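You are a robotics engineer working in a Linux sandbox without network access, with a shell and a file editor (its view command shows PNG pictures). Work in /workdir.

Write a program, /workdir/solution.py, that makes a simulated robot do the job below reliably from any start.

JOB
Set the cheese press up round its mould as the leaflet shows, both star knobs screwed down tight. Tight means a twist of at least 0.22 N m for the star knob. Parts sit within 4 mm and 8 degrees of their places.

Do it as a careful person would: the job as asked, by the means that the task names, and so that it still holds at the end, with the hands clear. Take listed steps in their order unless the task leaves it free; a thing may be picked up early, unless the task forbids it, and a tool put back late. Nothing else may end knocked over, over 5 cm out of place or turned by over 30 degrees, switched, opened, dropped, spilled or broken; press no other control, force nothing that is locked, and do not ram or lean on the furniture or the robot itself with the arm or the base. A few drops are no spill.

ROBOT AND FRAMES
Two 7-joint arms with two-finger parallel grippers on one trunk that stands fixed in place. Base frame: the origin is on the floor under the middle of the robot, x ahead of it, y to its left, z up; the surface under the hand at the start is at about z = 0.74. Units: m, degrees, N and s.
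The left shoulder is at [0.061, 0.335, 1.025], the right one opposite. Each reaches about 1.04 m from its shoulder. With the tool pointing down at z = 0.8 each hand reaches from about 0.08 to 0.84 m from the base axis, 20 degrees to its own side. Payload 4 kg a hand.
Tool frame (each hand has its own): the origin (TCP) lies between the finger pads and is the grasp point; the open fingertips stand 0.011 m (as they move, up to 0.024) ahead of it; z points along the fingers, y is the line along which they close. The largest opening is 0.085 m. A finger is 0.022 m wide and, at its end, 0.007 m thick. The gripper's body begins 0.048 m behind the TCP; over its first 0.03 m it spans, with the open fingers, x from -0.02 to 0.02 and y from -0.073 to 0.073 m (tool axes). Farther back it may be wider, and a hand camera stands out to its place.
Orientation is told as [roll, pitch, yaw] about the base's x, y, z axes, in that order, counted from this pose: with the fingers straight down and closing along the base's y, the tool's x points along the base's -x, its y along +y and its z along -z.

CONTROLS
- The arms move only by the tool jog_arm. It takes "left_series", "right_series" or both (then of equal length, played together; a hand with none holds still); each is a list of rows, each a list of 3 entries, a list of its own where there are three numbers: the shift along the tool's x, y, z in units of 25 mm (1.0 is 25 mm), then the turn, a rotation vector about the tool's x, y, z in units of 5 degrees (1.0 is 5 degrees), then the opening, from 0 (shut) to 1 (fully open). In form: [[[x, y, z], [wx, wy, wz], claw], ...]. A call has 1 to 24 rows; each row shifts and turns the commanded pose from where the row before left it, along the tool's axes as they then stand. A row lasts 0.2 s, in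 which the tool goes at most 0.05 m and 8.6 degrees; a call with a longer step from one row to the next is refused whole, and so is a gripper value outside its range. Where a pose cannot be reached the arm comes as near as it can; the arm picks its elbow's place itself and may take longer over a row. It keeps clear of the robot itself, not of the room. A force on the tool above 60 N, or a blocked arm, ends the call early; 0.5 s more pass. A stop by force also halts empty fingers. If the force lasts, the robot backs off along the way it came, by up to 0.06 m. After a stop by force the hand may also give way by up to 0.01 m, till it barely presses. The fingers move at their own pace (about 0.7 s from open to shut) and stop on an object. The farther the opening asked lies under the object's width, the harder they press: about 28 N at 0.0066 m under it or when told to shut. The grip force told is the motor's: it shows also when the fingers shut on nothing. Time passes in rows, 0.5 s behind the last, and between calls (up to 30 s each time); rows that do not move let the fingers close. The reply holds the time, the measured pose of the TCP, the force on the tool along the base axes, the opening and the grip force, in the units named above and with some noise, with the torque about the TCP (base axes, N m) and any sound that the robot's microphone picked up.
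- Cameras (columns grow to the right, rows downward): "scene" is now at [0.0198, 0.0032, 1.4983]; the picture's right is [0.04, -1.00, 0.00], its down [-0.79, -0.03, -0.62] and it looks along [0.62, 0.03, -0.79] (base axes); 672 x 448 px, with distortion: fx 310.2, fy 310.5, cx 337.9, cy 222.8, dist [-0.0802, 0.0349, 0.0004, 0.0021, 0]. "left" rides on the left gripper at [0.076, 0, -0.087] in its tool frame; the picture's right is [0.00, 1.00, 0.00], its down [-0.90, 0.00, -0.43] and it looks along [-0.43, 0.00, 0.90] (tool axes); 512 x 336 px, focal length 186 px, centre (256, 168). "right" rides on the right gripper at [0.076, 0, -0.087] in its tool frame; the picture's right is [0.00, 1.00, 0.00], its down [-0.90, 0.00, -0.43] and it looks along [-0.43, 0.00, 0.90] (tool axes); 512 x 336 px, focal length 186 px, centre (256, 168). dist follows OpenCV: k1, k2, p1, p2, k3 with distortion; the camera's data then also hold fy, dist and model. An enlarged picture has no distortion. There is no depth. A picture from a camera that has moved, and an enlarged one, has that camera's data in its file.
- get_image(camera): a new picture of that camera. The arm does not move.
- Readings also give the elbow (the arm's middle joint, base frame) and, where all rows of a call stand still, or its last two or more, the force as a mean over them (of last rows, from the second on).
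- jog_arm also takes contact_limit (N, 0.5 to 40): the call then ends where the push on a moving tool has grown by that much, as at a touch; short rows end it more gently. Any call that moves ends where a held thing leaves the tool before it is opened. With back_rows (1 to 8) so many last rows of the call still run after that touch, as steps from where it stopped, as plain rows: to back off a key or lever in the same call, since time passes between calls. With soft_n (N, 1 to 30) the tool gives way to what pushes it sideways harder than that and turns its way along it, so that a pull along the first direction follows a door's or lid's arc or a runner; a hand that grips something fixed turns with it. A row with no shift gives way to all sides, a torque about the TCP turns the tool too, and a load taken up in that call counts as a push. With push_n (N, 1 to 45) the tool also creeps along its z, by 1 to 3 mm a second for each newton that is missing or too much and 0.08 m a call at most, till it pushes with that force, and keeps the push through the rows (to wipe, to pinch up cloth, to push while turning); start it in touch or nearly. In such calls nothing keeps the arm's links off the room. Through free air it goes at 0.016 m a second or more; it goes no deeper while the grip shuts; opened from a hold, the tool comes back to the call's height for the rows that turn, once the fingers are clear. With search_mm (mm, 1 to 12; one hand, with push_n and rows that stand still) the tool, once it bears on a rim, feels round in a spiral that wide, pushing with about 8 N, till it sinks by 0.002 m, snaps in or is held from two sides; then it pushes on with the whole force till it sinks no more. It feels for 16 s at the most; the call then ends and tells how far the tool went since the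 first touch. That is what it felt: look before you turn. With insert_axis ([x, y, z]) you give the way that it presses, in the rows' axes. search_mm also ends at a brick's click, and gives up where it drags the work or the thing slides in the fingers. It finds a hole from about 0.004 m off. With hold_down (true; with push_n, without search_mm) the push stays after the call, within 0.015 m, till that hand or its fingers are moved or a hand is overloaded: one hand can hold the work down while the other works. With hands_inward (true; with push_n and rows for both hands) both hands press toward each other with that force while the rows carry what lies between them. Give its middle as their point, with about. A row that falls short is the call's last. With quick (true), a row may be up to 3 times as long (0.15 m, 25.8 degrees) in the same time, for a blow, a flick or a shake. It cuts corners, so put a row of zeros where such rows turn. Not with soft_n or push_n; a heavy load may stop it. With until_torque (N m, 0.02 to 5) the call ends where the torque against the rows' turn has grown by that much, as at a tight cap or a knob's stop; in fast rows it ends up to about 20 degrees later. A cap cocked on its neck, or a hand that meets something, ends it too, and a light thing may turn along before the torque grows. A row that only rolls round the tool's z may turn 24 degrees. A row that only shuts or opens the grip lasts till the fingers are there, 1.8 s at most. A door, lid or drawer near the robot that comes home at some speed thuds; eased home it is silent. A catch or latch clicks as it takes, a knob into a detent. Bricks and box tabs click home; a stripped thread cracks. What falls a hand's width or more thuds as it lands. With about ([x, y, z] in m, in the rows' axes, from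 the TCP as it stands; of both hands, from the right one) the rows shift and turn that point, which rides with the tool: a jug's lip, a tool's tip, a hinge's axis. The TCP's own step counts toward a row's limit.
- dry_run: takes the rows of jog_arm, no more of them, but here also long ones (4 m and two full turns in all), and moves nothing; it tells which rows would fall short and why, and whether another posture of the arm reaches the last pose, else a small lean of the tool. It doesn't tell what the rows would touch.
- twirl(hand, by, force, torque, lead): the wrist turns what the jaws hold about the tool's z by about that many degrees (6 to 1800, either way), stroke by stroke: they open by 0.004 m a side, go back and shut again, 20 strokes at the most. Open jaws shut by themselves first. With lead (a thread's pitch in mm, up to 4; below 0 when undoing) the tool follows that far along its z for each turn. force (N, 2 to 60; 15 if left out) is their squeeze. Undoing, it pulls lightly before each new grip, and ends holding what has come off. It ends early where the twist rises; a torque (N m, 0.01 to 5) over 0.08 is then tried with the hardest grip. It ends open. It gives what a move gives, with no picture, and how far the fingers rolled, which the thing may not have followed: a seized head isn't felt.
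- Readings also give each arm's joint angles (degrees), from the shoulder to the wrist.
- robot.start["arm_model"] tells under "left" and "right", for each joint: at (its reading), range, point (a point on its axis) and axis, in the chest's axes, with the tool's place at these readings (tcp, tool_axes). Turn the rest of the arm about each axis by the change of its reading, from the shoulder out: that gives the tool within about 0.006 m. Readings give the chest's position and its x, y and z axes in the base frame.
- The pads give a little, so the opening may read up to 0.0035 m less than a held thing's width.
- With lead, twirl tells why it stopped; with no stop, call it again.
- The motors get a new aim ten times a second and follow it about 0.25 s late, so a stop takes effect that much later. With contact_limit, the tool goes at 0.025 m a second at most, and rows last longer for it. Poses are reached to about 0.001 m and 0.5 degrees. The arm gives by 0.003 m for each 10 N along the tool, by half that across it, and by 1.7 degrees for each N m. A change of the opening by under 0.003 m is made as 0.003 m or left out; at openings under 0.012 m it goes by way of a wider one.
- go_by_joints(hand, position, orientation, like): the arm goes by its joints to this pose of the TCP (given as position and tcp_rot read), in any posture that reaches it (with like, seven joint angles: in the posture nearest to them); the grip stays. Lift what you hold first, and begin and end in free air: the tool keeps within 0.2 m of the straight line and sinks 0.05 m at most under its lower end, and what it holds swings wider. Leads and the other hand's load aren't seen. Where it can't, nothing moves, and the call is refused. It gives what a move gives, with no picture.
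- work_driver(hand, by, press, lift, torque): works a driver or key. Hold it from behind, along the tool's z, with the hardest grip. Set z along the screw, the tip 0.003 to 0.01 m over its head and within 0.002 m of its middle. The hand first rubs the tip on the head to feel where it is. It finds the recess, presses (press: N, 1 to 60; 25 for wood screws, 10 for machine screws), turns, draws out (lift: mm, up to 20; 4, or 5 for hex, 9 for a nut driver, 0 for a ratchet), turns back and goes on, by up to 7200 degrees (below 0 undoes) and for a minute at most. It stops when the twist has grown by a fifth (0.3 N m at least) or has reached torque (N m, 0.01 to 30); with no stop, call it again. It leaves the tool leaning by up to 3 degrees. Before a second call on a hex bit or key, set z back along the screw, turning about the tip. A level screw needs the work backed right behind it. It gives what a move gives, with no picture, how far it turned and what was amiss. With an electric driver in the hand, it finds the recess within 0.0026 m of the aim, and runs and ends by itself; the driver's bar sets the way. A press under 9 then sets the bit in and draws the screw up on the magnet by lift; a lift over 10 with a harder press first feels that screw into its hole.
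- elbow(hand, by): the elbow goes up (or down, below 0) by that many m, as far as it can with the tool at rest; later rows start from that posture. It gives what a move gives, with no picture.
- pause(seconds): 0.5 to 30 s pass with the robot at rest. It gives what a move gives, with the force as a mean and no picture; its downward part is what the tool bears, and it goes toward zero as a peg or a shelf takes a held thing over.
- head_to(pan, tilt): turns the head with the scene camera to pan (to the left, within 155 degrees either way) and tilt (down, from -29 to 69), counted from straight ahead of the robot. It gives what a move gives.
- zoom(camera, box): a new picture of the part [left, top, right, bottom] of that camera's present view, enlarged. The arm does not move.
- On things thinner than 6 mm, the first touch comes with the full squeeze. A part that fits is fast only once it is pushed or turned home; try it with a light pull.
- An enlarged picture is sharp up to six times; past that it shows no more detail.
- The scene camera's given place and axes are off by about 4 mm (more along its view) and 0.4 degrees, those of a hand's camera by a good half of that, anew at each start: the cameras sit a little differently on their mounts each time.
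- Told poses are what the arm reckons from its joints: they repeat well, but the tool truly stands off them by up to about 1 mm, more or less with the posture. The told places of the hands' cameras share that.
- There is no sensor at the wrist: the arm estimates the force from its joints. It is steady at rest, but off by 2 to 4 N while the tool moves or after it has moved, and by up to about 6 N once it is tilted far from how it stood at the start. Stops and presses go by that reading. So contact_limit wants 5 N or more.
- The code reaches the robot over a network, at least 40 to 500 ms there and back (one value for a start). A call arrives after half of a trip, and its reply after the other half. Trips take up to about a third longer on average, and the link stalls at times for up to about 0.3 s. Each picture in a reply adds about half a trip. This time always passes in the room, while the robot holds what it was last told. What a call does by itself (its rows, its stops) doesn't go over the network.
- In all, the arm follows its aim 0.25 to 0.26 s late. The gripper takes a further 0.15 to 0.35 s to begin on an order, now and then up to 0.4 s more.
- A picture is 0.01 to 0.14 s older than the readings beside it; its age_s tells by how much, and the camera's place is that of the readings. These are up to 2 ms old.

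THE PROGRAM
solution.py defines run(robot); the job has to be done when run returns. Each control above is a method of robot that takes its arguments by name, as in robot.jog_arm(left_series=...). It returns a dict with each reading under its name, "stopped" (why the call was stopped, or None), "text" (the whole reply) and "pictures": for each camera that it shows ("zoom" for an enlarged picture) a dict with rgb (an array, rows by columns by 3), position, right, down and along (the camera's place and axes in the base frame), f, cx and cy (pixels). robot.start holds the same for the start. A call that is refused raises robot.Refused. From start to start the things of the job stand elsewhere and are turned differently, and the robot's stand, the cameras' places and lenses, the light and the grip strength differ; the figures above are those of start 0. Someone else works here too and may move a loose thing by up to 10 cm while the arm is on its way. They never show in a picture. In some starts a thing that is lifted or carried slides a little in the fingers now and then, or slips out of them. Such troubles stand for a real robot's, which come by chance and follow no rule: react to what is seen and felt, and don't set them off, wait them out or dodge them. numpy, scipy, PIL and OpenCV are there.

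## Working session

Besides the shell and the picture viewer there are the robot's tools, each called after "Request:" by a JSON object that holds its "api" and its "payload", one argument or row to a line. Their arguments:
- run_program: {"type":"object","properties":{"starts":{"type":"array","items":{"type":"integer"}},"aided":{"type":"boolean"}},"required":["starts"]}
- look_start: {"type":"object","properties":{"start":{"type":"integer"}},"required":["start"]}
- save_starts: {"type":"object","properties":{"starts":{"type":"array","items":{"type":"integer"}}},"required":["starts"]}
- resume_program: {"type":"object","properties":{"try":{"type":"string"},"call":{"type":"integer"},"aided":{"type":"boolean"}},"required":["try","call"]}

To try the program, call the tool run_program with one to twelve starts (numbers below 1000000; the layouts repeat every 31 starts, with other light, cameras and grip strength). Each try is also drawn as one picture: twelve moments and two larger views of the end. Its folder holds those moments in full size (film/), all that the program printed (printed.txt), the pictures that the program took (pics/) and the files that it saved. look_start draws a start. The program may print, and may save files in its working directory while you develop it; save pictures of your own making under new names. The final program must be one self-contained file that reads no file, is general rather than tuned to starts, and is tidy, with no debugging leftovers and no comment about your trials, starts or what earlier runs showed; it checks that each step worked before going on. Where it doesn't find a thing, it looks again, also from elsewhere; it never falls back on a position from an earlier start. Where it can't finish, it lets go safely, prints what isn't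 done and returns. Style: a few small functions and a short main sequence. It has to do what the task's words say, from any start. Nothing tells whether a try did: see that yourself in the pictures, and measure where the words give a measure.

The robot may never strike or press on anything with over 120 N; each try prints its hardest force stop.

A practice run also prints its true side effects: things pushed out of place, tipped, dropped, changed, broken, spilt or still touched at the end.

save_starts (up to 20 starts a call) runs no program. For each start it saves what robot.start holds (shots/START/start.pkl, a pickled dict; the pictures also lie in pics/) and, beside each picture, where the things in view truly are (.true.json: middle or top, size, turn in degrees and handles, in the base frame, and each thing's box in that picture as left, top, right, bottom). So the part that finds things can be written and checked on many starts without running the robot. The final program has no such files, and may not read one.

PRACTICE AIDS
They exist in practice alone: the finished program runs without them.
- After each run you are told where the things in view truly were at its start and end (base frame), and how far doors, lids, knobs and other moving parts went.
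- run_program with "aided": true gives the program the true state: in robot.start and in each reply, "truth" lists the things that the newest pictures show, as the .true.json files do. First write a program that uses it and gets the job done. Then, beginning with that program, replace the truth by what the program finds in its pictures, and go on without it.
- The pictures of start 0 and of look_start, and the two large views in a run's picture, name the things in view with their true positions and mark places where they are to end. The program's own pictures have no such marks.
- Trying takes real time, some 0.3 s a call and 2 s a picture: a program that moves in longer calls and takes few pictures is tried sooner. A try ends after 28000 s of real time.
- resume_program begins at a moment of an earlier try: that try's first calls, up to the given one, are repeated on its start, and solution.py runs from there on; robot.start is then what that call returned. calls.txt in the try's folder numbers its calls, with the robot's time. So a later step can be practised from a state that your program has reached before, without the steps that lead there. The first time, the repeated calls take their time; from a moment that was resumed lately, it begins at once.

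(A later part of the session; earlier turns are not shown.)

```bash
cd /workdir && ls dev && wc -l dev/*.py solution.py && cat dev/build.sh
```

```text
a_geom.py
b_view.py
build.sh
c_fit.py
cal006.pkl
d_parts.py
e1.py
e2.py
e3.py
e_arm.py
f_plan.py
fitdims.py
g_find.py
h_job.py
lib0.py
meas.py
mont.py
s.py
st.sh
state.py
t.py
u.py
vm.py
x1.py
x2.py
x3.py
x4.py
x5.py
y_aided.py
z_dev.py
   150 dev/a_geom.py
    90 dev/b_view.py
    91 dev/c_fit.py
   128 dev/d_parts.py
    24 dev/e1.py
    31 dev/e2.py
    31 dev/e3.py
   178 dev/e_arm.py
   153 dev/f_plan.py
    35 dev/fitdims.py
   112 dev/g_find.py
   425 dev/h_job.py
    53 dev/lib0.py
    36 dev/meas.py
    12 dev/mont.py
     5 dev/s.py
     1 dev/state.py
     6 dev/t.py
    22 dev/u.py
    12 dev/vm.py
    19 dev/x1.py
    32 dev/x2.py
    35 dev/x3.py
    11 dev/x4.py
    23 dev/x5.py
    69 dev/y_aided.py
    43 dev/z_dev.py
  1458 solution.py
  3285 total
#!/bin/bash
# usage: build.sh extra files...
cd /workdir/dev
cat a_geom.py b_view.py c_fit.py d_parts.py e_arm.py f_plan.py $(ls g_*.py 2>/dev/null) h_job.py z_dev.py "$@" > ../solution.py
```

```bash
cd /workdir/dev && cat a_geom.py b_view.py c_fit.py
```

```text
"""Assembles the cheese press. Lengths are in mm, angles in degrees, poses are 4x4 matrices."""
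from copy import copy
from dataclasses import dataclass
from functools import cache
from itertools import product, zip_longest

import cv2
import numpy as np
from scipy.spatial.transform import Rotation

X, Y, Z = np.eye(3)


# ---------------------------------------------------------------- poses

def unit(v):
    return v / np.maximum(np.linalg.norm(v, axis=-1, keepdims=True), 1e-9)


def frame(at=(0, 0, 0), axes=np.eye(3)):
    pose = np.eye(4)
    pose[:3, :3], pose[:3, 3] = axes, at
    return pose


def turn(vector):
    return frame(axes=Rotation.from_rotvec(vector, degrees=True).as_matrix())


def turn_of(pose):
    return Rotation.from_matrix(pose[:3, :3]).as_rotvec(degrees=True)


def inv(pose):
    return frame(-pose[:3, 3] @ pose[:3, :3], pose[:3, :3].T)


def apply(pose, points):
    return np.asarray(points, float) @ pose[:3, :3].T + pose[:3, 3]


def nudged(pose, shift=(0, 0, 0), vector=(0, 0, 0)):
    """The pose shifted, and turned about its own origin, along the outer axes."""
    return frame(pose[:3, 3] + shift, turn(vector)[:3, :3] @ pose[:3, :3])


def raised(pose, height):
    return frame(pose[:3, 3] + height * Z, pose[:3, :3])


def difference(pose, other):
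    """The shift and the turn that lead from the other pose to this one."""
    return np.r_[pose[:3, 3] - other[:3, 3], turn_of(pose @ inv(other))]


def angle(a, b):
    return np.degrees(np.arccos(np.clip(unit(a) @ unit(b), -1, 1)))


def heading(v):
    return np.degrees(np.arctan2(v[1], v[0]))


# ---------------------------------------------------------------- shapes

@dataclass
class Shape:
    """Edges are rows of (point, tangent, radius): with a radius, the outline of a round bar."""
    edges: np.ndarray
    distance: callable

    def __add__(self, other):
        return Shape(np.vstack([self.edges, other.edges]),
                     lambda p: np.minimum(self.distance(p), other.distance(p)))

    def placed(self, pose):
        edges = np.c_[apply(pose, self.edges[:, :3]), self.edges[:, 3:6] @ pose[:3, :3].T, self.edges[:, 6]]
        back = inv(pose)
        return Shape(edges, lambda p: self.distance(apply(back, p)))


def path(points, radius=0):
    middles, tangents = (points[1:] + points[:-1]) / 2, unit(np.diff(points, axis=0))
    return np.vstack([np.c_[middles, tangents, np.full(len(middles), r)] for r in {radius, -radius}])


def line(a, b, radius=0, step=3):
    return path(np.linspace(a, b, 2 + int(np.linalg.norm(np.subtract(a, b)) / step)), radius)


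def circle(radius, z, x=0, wave=lambda a: 1):
    a = np.radians(np.arange(-.5, 360))
    rows = path(np.c_[x + radius * wave(a) * np.cos(a), radius * wave(a) * np.sin(a), np.full(len(a), z)])
    return rows[::12 if radius < 7 else 6 if radius < 25 else 4]


def revolved(profile, wave=lambda a: 1):
    """A solid turned from a closed (radius, height) profile that runs outward along its underside first."""
    corners = np.array(profile, float)
    low = np.array([-4, corners[:, 1].min() - 4])
    high = corners.max(0) + 4
    mask = np.zeros(((high - low) * 8).astype(int)[::-1] + 1, np.uint8)
    drawn = np.where([True, False] & (corners == 0), low, corners)
    cv2.fillPoly(mask, [np.round((drawn - low) * 8).astype(np.int32)], 1)
    table = (cv2.distanceTransform(1 - mask, cv2.DIST_L2, 5) - cv2.distanceTransform(mask, cv2.DIST_L2, 5)) / 8

    def distance(p):
        r, z = np.hypot(p[..., 0], p[..., 1]) / wave(np.arctan2(p[..., 1], p[..., 0])), p[..., 2]
        near_r, near_z = np.minimum(r, high[0] - .2), np.clip(z, low[1], high[1] - .2)
        inner = table[((near_z - low[1]) * 8 + .5).astype(int), ((near_r - low[0]) * 8 + .5).astype(int)]
        return inner + np.hypot(r - near_r, z - near_z)

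    edges = [circle(r, z, wave=wave) for r, z in corners if r > 0]
    edges += [line((0, 0, z0), (0, 0, z1), r0, 1.5) for (r0, z0), (r1, z1) in zip(corners, corners[1:])
              if r0 == r1 and z1 > z0 + 4 and wave(0) == 1]
    return Shape(np.vstack(edges), distance)


def box(size, rounding=0):
    half = np.array(size) / 2
    corners = np.array(list(product((-1, 1), repeat=3))) * (half - rounding)
    edges = [line(a, b, rounding, 3 if np.abs(a - b).sum() < 40 else 6) for a, b in product(corners, corners)
             if (a != b).sum() == 1 and a.sum() < b.sum()]

    def distance(p):
        out = np.abs(p) - half + rounding
        return np.linalg.norm(np.maximum(out, 0), axis=-1) + np.minimum(out.max(-1), 0) - rounding

    return Shape(np.vstack(edges), distance)


def block(low, high, rounding=0):
    return box(np.subtract(high, low), rounding).placed(frame(np.add(low, high) / 2))


def with_edges(shape, *edges):
    return Shape(np.vstack([shape.edges, *edges]), shape.distance)


def coil(radius, wire, turns, heights):
    """A spring whose wire is at the given heights after the given numbers of turns."""
    t = np.linspace(0, turns[-1], int(24 * turns[-1]) + 1)
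    points = np.c_[radius * np.cos(2 * np.pi * t), radius * np.sin(2 * np.pi * t), np.interp(t, turns, heights)]

    def distance(p):
        laps = np.arctan2(p[..., 1], p[..., 0])[..., None] / (2 * np.pi) % 1 + np.arange(np.ceil(turns[-1]))
        gap = np.abs(np.interp(laps, turns, heights) - p[..., 2:]).min(-1)
        return np.hypot(np.hypot(p[..., 0], p[..., 1]) - radius, gap) - wire

    return Shape(path(points, wire), distance)


# ---------------------------------------------------------------- pictures

class View:
    """A picture with the pose of its camera, and whatever may stand in front of the things sought."""

    def __init__(self, picture, pose, screens=(), faint=.15):
        self.rgb, self.pose, self.screens, self.faint = picture["rgb"], pose, screens, faint
        self.f, self.centre = picture["f"], np.array([picture["cx"], picture["cy"]]) - .5
        tone = cv2.GaussianBlur(np.sqrt(self.rgb.astype(np.float32) + 8), (0, 0), 1)
        self.slope = [cv2.Sobel(tone, -1, 1, 0) / 8, cv2.Sobel(tone, -1, 0, 1) / 8]
        self.lines = self.thin_lines()

    def thin_lines(self):
        """For each pixel on an edge, the cosine and sine of twice its direction, times its clearness."""
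        gx, gy = self.slope
        both = np.dstack([(gx * gx - gy * gy).sum(2), 2 * (gx * gy).sum(2)])
        power = np.linalg.norm(both, axis=2)
        way = np.arctan2(both[..., 1], both[..., 0]) / 2
        step = np.dstack([np.cos(way), np.sin(way)])
        grid = np.dstack(np.meshgrid(np.arange(power.shape[1]), np.arange(power.shape[0])))
        ridge = (power >= sample(power, grid + step)) & (power > sample(power, grid - step))
        floor = self.faint ** 2 + 6 * np.percentile(power, 35)
        return (both * (ridge / (power + floor))[..., None]).astype(np.float32)

    def past(self, others, part):
        """The same view, knowing that the other parts may hide this one."""
        sight = np.linspace(part.middle, self.pose[:3, 3], 30)
        view = copy(self)
        view.screens = [*self.screens, *(o for o in others if o.distance(sight).min() < part.radius)]
        return view

    def project(self, points, shifts=None):
        """The points' pixels; with shifts, a row of them for each shift."""
        q = np.moveaxis(apply(inv(self.pose), points), -1, 0)
        if shifts is not None:
            q = q[:, None].astype(np.float32) + (shifts @ self.pose[:3, :3]).T[..., None].astype(np.float32)
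        depth = np.maximum(q[2], 1) / self.f
        return np.stack([q[0] / depth + float(self.centre[0]), q[1] / depth + float(self.centre[1])], -1)

    def scale(self, point):
        """Pixels for each mm at that point."""
        return self.f / apply(inv(self.pose), point)[2]

    def on_level(self, pixels, z):
        rays = np.insert((np.asarray(pixels) - self.centre) / self.f, 2, 1, axis=-1) @ self.pose[:3, :3].T
        return self.pose[:3, 3] + rays * (z - self.pose[2, 3]) / rays[..., 2:]

    def outline(self, shape, pose):
        """The shape's edge points that show in this picture, with their pixels and their normals there."""
        eye = apply(inv(pose), self.pose[:3, 3])
        points, tangents, radii = shape.edges[:, :3], shape.edges[:, 3:6], shape.edges[:, 6:]
        sight = eye - points
        side = unit(np.cross(tangents, sight))
        toward = np.cross(side, tangents)
        share = radii / np.maximum((toward * sight).sum(1, keepdims=True), 1.01 * np.abs(radii) + 1e-9)
        points = points + radii * (side * np.sqrt(1 - share ** 2) + toward * share)
        pixels = self.project(apply(pose, points))
        keep = ((pixels > 3) & (pixels < np.array(self.rgb.shape[1::-1]) - 4)).all(1)
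        points, tangents, pixels = points[keep], tangents[keep], pixels[keep]
        rays = points[:, None] + unit(eye - points)[:, None] * np.geomspace(1, 110, 34)[:, None]
        keep = shape.distance(rays).min(1, initial=9) > -.25
        for screen in self.screens:
            keep[keep] = screen.distance(apply(pose, rays[keep])).min(1, initial=9) > .3
        points, pixels = points[keep], pixels[keep]
        along = unit(self.project(apply(pose, points + .1 * tangents[keep])) - pixels)
        return apply(pose, points), pixels, along[:, ::-1] * (1, -1)

    def nearest_edges(self, pixels, normals, reach):
        """How far along each normal the best edge lies, and how clear it is."""
        steps = np.arange(-np.ceil(reach) - 1, np.ceil(reach) + 2)
        spots = pixels[:, None] + normals[:, None] * steps[:, None]
        along = normals[:, None, ::-1] * (1, -1)
        gx, gy = (sum(sample(g, spots + k * along) for k in (-2, 0, 2)) / 3 for g in self.slope)
        nx, ny = normals[:, None, :1], normals[:, None, 1:]
        across = np.linalg.norm(gx * nx + gy * ny, axis=2)
        slanted = np.linalg.norm(gx * ny - gy * nx, axis=2)[:, 1:-1]
        before, here, after = across[:, :-2], across[:, 1:-1], across[:, 2:]
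        peak = (here >= before) & (here > after) & (here > 2 * slanted)
        offset = steps[1:-1] + np.where(peak, (before - after) / np.minimum(before - 2 * here + after, -1e-9) / 2, 0)
        clear = peak * here ** 2 / (here ** 2 + self.faint ** 2)
        best = np.arange(len(pixels)), (clear * np.exp(-(offset / reach) ** 2)).argmax(1)
        return offset[best], clear[best]


def sample(image, spots):
    """The image's values at rows of pixels."""
    return np.concatenate([cv2.remap(image, some.astype(np.float32), None, cv2.INTER_LINEAR)
                           for some in np.split(spots, range(30000, len(spots), 30000))])


# ---------------------------------------------------------------- fitting shapes to pictures

def edge_equations(shape, pose, view, reach):
    """Weighted rows that tie a shift and a turn of the pose to the edges seen within reach mm."""
    points, pixels, normals = view.outline(shape, pose)
    if len(points) == 0:
        return np.zeros((0, 6)), np.zeros(0)
    reach = max(reach * view.scale(points.mean(0)), 1.5)
    offset, clear = view.nearest_edges(pixels, normals, reach)
    depth = apply(inv(view.pose), points)[:, 2:]
    pull = np.c_[normals * view.f, -(normals * (pixels - view.centre)).sum(1)] / depth @ view.pose[:3, :3].T
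    rows = np.c_[pull, np.radians(np.cross(points - pose[:3, 3], pull))]
    weight = np.sqrt(clear) / (1 + (2.5 * offset / reach) ** 2) / (reach / 1.5)
    return rows * weight[:, None], offset * weight


def refine(shape, pose, views, stiffness, reaches):
    """Pull the pose onto the edges; the 6x6 stiffness holds it back toward where it began."""
    first = pose
    for reach in reaches:
        moved = difference(pose, first)
        rows, offsets = zip(*(edge_equations(shape, pose, view, reach) for view in views))
        step = np.linalg.lstsq(np.vstack([*rows, stiffness]), np.concatenate([*offsets, -stiffness @ moved]))[0]
        pose = nudged(pose, step[:3], step[3:])
    return pose


def stiff(shifts, turns, axes=np.eye(3)):
    """Stiffness for the given spreads of shift and turn along the given axes."""
    spreads = np.r_[np.ones(3) * shifts, np.ones(3) * turns]
    return np.kron(np.eye(2), axes.T) / spreads[:, None]


def agreement(shape, pose, views):
    """The share of the shape's visible edges that the pictures show."""
    hits = [np.zeros(8)]
    for view in views:
        points, pixels, normals = view.outline(shape, pose)
        if len(points):
            slack = max(.3 * view.scale(points.mean(0)), 1)
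            offset, clear = view.nearest_edges(pixels, normals, slack)
            hits.append(clear * np.exp(-(offset / slack) ** 2))
    return np.concatenate(hits).mean()


def matches(shape, guesses, views, shifts, blur):
    """How well the shape meets the pictures' edges, for each guessed pose moved by each shift."""
    totals, counts = np.zeros((len(guesses), len(shifts))), np.full((len(guesses), 1), 8)
    for view in views:
        shrink = min(1, 1.2 / (blur * view.scale(guesses[0][:3, 3])))
        lines = cv2.resize(view.lines, None, fx=shrink, fy=shrink, interpolation=cv2.INTER_AREA)
        lines = cv2.GaussianBlur(lines, (0, 0), 1.2) / shrink
        for i, pose in enumerate(guesses):
            points, _, normals = view.outline(shape, pose)
            if len(points):
                some = slice(None, None, 1 + len(points) // 140)
                spots = (view.project(points[some], shifts) + .5) * shrink - .5
                nx, ny = normals[some].T.astype(np.float32)
                found = sample(lines, spots)
                match = found[..., 0] * (nx * nx - ny * ny) + found[..., 1] * (2 * nx * ny)
                totals[i] += np.clip(match, -.1, .3).mean(1) * len(points)
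                counts[i] += len(points)
    return totals / counts


def peaks(values, places, apart, count):
    """The indices of the highest values whose places lie so far apart."""
    values = values.copy()
    for _ in range(count):
        best = values.argmax()
        if values[best] > -np.inf:
            yield best
        values[np.linalg.norm(places - places[best], axis=1) < apart] = -np.inf


def grid(reach, step, axes=np.eye(3)):
    steps = [np.arange(-(r // step), r // step + 1) * step for r in reach]
    return np.stack(np.meshgrid(*steps), -1).reshape(-1, 3) @ axes.T


def locate(shape, guesses, views, shifts, stiffness, blur=1.2, tries=6):
    """The pose near one of the guesses that suits the pictures best, and its agreement."""
    found = [(values[i], nudged(pose, shifts[i]))
             for pose, values in zip(guesses, matches(shape, guesses, views, shifts, blur))
             for i in peaks(values, shifts, 3 * blur, 3)]
    reaches = np.geomspace(2 * max(blur, 1.2), .3, 7)
    poses = [refine(shape, pose, views, stiffness, reaches) for _, pose in sorted(found, key=lambda f: -f[0])[:tries]]
    best = refine(shape, max(poses, key=lambda pose: agreement(shape, pose, views)), views, stiffness, reaches[2:])
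    return best, agreement(shape, best, views)
```

```bash
cd /workdir/dev && cat d_parts.py e_arm.py
```

```text
# ---------------------------------------------------------------- the parts

TABLE, BOARD, ROD_X, ROD_TOP = 740, 750, 82.3, 168
KNOB_SEAT, PITCH, TURNS = 156.5, 1.25, 6

# Redness, blueness, brightness and busyness against the board's grey, in the order of finding.
TONES = {"mould": (.04, -.09, .33, .03), "follower": (-.37, .32, -.3, .04),
         "tray": (.01, -.02, -.17, .01), "dark bar": (.29, -.22, -.6, .12), "pale bar": (.19, -.34, 0, .12),
         "pusher block": (.37, -.34, -.78, .06), "pin": (.8, -.02, -.9, .18), "knob": (.08, -.18, -.6, .17),
         "spring cup": (.03, -.02, -.94, .18), "spring": (.03, -.03, -.22, .23)}


@dataclass(eq=False)
class Part:
    """Grips are (cost, pose of the fingertips in the part), tilts the ways in which it may rest.
    The part fits the same every spin degrees."""
    name: str
    shape: Shape
    width: float = 0
    grips: list = ()
    tilts: tuple = (0,)
    spin: int = 15
    pose: np.ndarray = None

    def __post_init__(self):
        points = self.shape.edges[:, :3]
        self.height = points[:, 2].max()
        self.radius = np.linalg.norm(points - self.height / 2 * Z, axis=1).max() + 2

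    @property
    def middle(self):
        return apply(self.pose, self.height / 2 * Z)

    def distance(self, points):
        return self.shape.distance(apply(inv(self.pose), points))

    def twins(self):
        """The poses in which the part looks as it does now; a spring may be used either way up."""
        return [self.pose, self.pose @ frame(30.1 * Z) @ turn(180 * X)] if self.name == "spring" else [self.pose]


def pinches(low, shifts=(0,), leans=(0, 12, -12, 22, -22, 33, -33, 45, -45)):
    """Grips from above, leaning about the closing line, with the pads' lowest corner at the given height."""
    grips = []
    for lean, shift in product(leans, shifts):
        side = np.sign(lean) or 1
        corner = frame((side * (11 * (1 - abs(lean) / 45) + shift), 0, low)) @ turn(lean * Y) @ turn(180 * X)
        grips.append((abs(lean) / 15 + abs(shift) / 12, corner @ frame((-side * 11, 0, 0))))
    return grips


def star(depth):
    return lambda a: 1 - depth * (1 - np.cos(6 * a)) / 2


def make_base():
    rod = revolved([(0, 26), (3.85, 26), (3.85, 166.7), (3, ROD_TOP), (0, ROD_TOP)])
    ring = revolved([(46.5, 20), (50, 20), (50, 25), (48, 25), (46.5, 23.5)])
    plate = block((-105, -62, 0), (105, 62, 20), 2.3)
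    return Part("base", plate + ring + rod.placed(frame(ROD_X * X)) + rod.placed(frame(-ROD_X * X)), spin=180)


def make_tray():
    shape = revolved([(0, 0), (44.6, 0), (52, 20), (49.3, 20), (42.4, 4.7), (38.4, 4.7), (38.4, 8.5),
                      (36.8, 8.5), (35.5, 4.7), (0, 4.7)])
    wall = frame((0, 46.4, 9.5)) @ turn(-22 * X)
    grips = [(cost, wall @ grip) for cost, grip in pinches(0, leans=(0, 12, -12, 22, -22))]
    return Part("tray", shape, 3.5, grips, (0, 8))


def make_mould():
    shape = revolved([(0, 0), (35, 0), (35, 50), (32.45, 50), (32.45, 29.3), (0, 29.3)])
    return Part("mould", shape, 70, pinches(27), (0, 12, 90))


def make_follower():
    shape = revolved([(0, 0), (30, 0), (31, 1), (31, 7), (30, 8), (10, 8), (10, 30.6), (8.6, 32), (0, 32)])
    return Part("follower", shape, 20, pinches(15), (0, 14))


def make_pusher():
    shape = revolved([(0, 0), (19.4, 0), (20, .6), (20, 33.4), (19.4, 34), (0, 34)])
    return Part("pusher block", shape, 40, pinches(16), (0, 14, 28, 90))


def make_bar(name, height, middle):
    holes = [circle(r, z, x) for x, r in ((-ROD_X, 4.78), (0, middle), (ROD_X, 4.78)) for z in (0, height)]
    shape = with_edges(block((-102, -14, 0), (102, 14, height)), *holes)
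    return Part(name, shape, 28, pinches(2, (0, 20, -20, 40, -40)), (0, 13, 26), 180)


def make_cup():
    shape = revolved([(4.6, 0), (13.7, 0), (14, .3), (14, 10), (12.5, 10), (11.55, 9), (11.55, 4), (5.4, 4), (4.6, 3.1)])
    return Part("spring cup", shape, 28, pinches(1.7), (0, 18, 36))


def make_spring():
    return Part("spring", coil(8.83, 2.05, [0, 1, 5, 6], [2.45, 3.2, 26.8, 27.7]), 21.8, pinches(9, (0, 7)), (0, 25, 90))


def make_pin():
    shape = revolved([(0, 0), (2.9, 0), (3.8, .9), (3.8, 63.1), (2.9, 64), (0, 64)])
    bands = [circle(3.8, z + side) for z in (46, 51, 56) for side in (-.8, .8)]
    return Part("pin", with_edges(shape, *bands), 7.6, pinches(42, (0, 12.5)), (0, 90))


def make_knob():
    grip = revolved([(4.28, 6.4), (16.7, 6.4), (18.1, 7.8), (18.1, 17.6), (16.7, 19), (4.28, 19)], star(.145))
    grip.edges = grip.edges[np.hypot(*grip.edges[:, :2].T) > 6]
    hub = revolved([(4.28, 0), (9, 0), (9, 6.4), (4.28, 6.4)])
    shape = with_edges(grip + hub, circle(9.8, 19, wave=star(.18)), circle(4.28, 19))
    return Part("knob", shape, 33, pinches(6), (0, 14, 30), 60)


def make_board():
    """The parts board with its rests, pegs and pin holder, and the table under it."""
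    shape = block((-390, -150, 0), (390, 150, 10))
    for x, y in product((-55, 55), (62, 112)):
        shape += block((x - 3, y - 18, 10), (x + 3, y + 18, 18))
    for x, y, radius, top in ((-255, 25, 5.5, 20), (255, 25, 5.5, 20), (-190, 5, 11, 24)):
        shape += revolved([(0, 10), (radius, 10), (radius, top), (0, top)]).placed(frame((x, y, 0)))
    return Part("board", shape + Shape(np.zeros((0, 7)), lambda p: p[..., 2]), spin=180)


def make_leaflet():
    return Part("leaflet", block((-210, -6, 0), (210, 6, 325)))


# ---------------------------------------------------------------- the arms

MOUNT = frame((76, 0, -87)) @ turn(-25.4 * Y) @ turn(90 * Z)
UPPER_ARM, FOREARM, WRIST, OPEN = 420.8, 314.4, 309.5, 85


def fingertip(width):
    """How far the fingertips stand ahead of the TCP at that opening."""
    return np.sqrt(57.5 ** 2 - (width / 2 - 5.7) ** 2) - 33


@cache
def pad():
    """A finger's end, with the middle of its inner tip edge at the origin."""
    a = np.radians(np.arange(0, 91, 15))
    arc = (6.15, -4.8) + 4.8 * np.c_[np.cos(a), np.sin(a)]
    edges = [line((6.15, 0, -4.8), (6.15, 6.65, -4.8), 4.8, .4), line((10.95, 1.55, -37.45), (10.95, 6.65, -37.45), 0, .4)]
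    for y in (0, 1.55, 6.65):
        edges.append(line((-6.15, y, 0), (6.15, y, 0), 0, 1))
        for side in (1, -1):
            edges += [path(np.c_[side * arc[:, 0], np.full(len(a), y), arc[:, 1]]),
                      line((side * 10.95, y, -37.45), (side * 10.95, y, -4.8), 0, 1.5)]
    slab, corners = block((-10.95, 0, -37.45), (10.95, 6.65, 0)), block((-10.95, -99, -99), (10.95, 99, 0), 4.8)
    return Shape(np.vstack(edges), lambda p: np.maximum(slab.distance(p), corners.distance(p)))


def pair(shape):
    return shape + shape.placed(frame(axes=np.diag([1., -1, 1])))


@cache
def fingers(width):
    finger = Shape(pad().edges[::3], pad().distance) + block((-9, 6.5, -38), (9, 13, -11)) + block((-20, 0, -58), (20, 33, -38))
    link = block((-21, 7, -90), (21, width / 2 + 36, min(fingertip(width) - 50, -33)))
    return pair(finger.placed(frame((0, width / 2, fingertip(width)))) + link) + block((-24, -10, -90), (24, 10, -57))


@cache
def gripper(width):
    """The whole hand, with some room to spare round its body and its camera."""
    body = block((-45, -50, -150), (45, 50, -76), 12) + block((-54, -54, -370), (54, 54, -130), 30)
    return fingers(width) + body + block((40, -30, -130), (108, 30, -70), 8)


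def camera_pose(picture):
    axes = Rotation.from_matrix(np.transpose([picture[key] for key in ("right", "down", "along")]))
    return frame(np.array(picture["position"]) * 1000, axes.as_matrix())


def zoom(robot, camera, lens, point, radius):
    """An enlarged picture round a point that is given in the camera's axes."""
    size = np.array(lens["rgb"].shape[1::-1])
    scale = lens["f"] / max(point[2], 1)
    half = size * np.clip(radius * scale / size[1], 1 / 12, 1 / 2)
    middle = np.clip(point[:2] * scale + (lens["cx"], lens["cy"]), half, size - half)
    return robot.zoom(camera=camera, box=np.r_[middle - half, middle + half].tolist())["pictures"]["zoom"]


def swing(pose):
    """The turn that leans the tool from pointing straight down."""
    return unit(np.cross(-Z, pose[:3, 2])) * angle(-Z, pose[:3, 2])


def hand_pose(position, lean, twist):
    return frame(position) @ turn(lean) @ turn(twist * Z) @ turn(180 * X)


class Trouble(Exception):
    """A step did not go as meant."""


class Arm:
    """The pose is where the tool is read to be, the aim where it was last sent.
    The hold is the load's pose in the tool, the source the tool's pose as it took the load."""

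    def __init__(self, robot, name, side):
        self.robot, self.name, self.side = robot, name, side
        self.shoulder = np.array([61, 335 * side, 1025])
        self.width, self.mount, self.load, self.hold, self.source = OPEN, MOUNT, None, None, None
        self.read(robot.start)
        self.lens = robot.start["pictures"][name]
        self.lens_offset = difference(camera_pose(self.lens), self.pose @ MOUNT)[:3]

    def read(self, reply):
        axes = Rotation.from_euler("xyz", reply[self.name + "_tcp_rot"], degrees=True).as_matrix()
        self.pose = self.aim = frame(np.array(reply[self.name + "_position"]) * 1000, axes) @ turn(180 * Y)
        self.opening = reply[self.name + "_opening"] * 1000
        self.force = np.array(reply[self.name + "_contact_force"])
        self.moment = np.array(reply[self.name + "_moment"])

    def call(self, control, **arguments):
        try:
            reply = getattr(self.robot, control)(**arguments)
        except self.robot.Refused as refusal:
            raise Trouble(f"the {self.name} arm refused to move: {refusal}")
        self.read(reply)
        dev_call(self, control, arguments, reply)  #DEV
        if self.load and (self.opening < max(self.load.width - 5.5, 1.2) or "left the tool" in str(reply["stopped"])):
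            part, self.load = self.load, None
            raise Trouble(f"the {part.name} slipped out")
        return reply

    def strain(self, pose):
        """Near zero where the arm is at ease, infinite where it cannot go."""
        wrist = apply(pose, -WRIST * Z) - self.shoulder
        span, along = np.linalg.norm(wrist), unit(wrist)
        if not 310 < span < 724:
            return np.inf
        share = (UPPER_ARM ** 2 - FOREARM ** 2 + span ** 2) / (2 * span)
        elbow = share * along + np.sqrt(UPPER_ARM ** 2 - share ** 2) * unit(Z - along * along[2])
        forearm = (wrist - elbow) @ pose[:3, :3]
        bend, roll, lean = angle(forearm, Z), abs(heading(forearm)), angle(pose[:3, 2], -Z)
        across = -self.side * (wrist[1] + self.shoulder[1])
        if not 15 < bend < 112 or roll > 155 or lean > 58 or across > 200:
            return np.inf
        excess = np.array([(span - 680) / 20, (380 - span) / 50, (bend - 100) / 8, (35 - bend) / 10,
                           (roll - 110) / 35, (lean - 20) / 25, across / 100])
        return (np.maximum(excess, 0) ** 2).sum()

    def twist(self, pose):
        """The camera's heading round the tool, counted so that it never passes the wrist's stop."""
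        outward = heading(pose[:3, 3] - self.shoulder)
        return outward + (heading((turn(-swing(pose)) @ pose)[:3, 0]) - outward + 180) % 360 - 180

    def route(self, corners, step=30):
        """The poses, one for each row, on straight lines through the corners."""
        poses = []
        for ends in zip(corners, corners[1:]):
            first, last = (np.r_[pose[:3, 3], swing(pose), self.twist(pose)] for pose in ends)
            shift, lean, twist = (np.linalg.norm(change) for change in np.split(last - first, [3, 6]))
            count = int(np.ceil(max(shift / step, (lean + twist) / 8)))
            poses += [hand_pose(v[:3], v[3:6], v[6]) for v in np.linspace(first, last, count + 1)[1:]]
        return poses

    def follow(self, poses, **options):
        """Play one row for each pose; true if nothing stopped the arm."""
        for some in (poses[i:i + 24] for i in range(0, len(poses), 24)):
            steps = [inv(a) @ b for a, b in zip([self.aim, *some], some)]
            rows = [[(step[:3, 3] / 25).tolist(), (turn_of(step) / 5).tolist(), self.width / OPEN] for step in steps]
            if self.call("jog_arm", **{self.name + "_series": rows}, **options)["stopped"]:
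                return False
            error = difference(self.pose, some[-1])
            if np.linalg.norm(error) < 3.5:
                self.aim = nudged(some[-1], error[:3] / 6, error[3:] / 6)
            else: note("    OFF", error)  #DEV
        return True

    def move(self, *corners, step=30, **options):
        return self.follow(self.route([self.aim, *corners], step) + [corners[-1]], **options)

    def grip(self, width):
        self.width = float(np.clip(width, 0, OPEN))
        self.follow([self.aim] * 4)

    def calibrate(self):
        """Find how the camera sits on its mount from the look of the open fingers; true if they were seen."""
        points = apply(inv(MOUNT), [(0, -45, -3), (0, 45, -3)])
        views = [View(zoom(self.robot, self.name, self.lens, point, 25), MOUNT) for point in points]
        pads = pair(pad().placed(frame((0, 42.65, 10.95))))
        pose, score = locate(pads, [np.eye(4)], views, grid((8, 8, 10), 1), stiff(5, .1), 1)
        note("calibrated", self.name, score, difference(inv(pose) @ MOUNT, MOUNT))  #DEV
        if score > .55:
            self.mount = inv(pose) @ MOUNT
        return score > .55

    def placed(self, picture):
        """The tool's pose as this picture of its camera was taken."""
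        return nudged(camera_pose(picture), -self.lens_offset) @ inv(MOUNT)

    def look(self, point, radius):
        picture = zoom(self.robot, self.name, self.lens, apply(inv(self.pose @ self.mount), point), radius)
        tool = self.placed(picture)
        view = View(picture, tool @ self.mount, [fingers(round(self.opening)).placed(tool)])
        view.tool = tool
        view.opening = self.opening  #DEV
        return view
```

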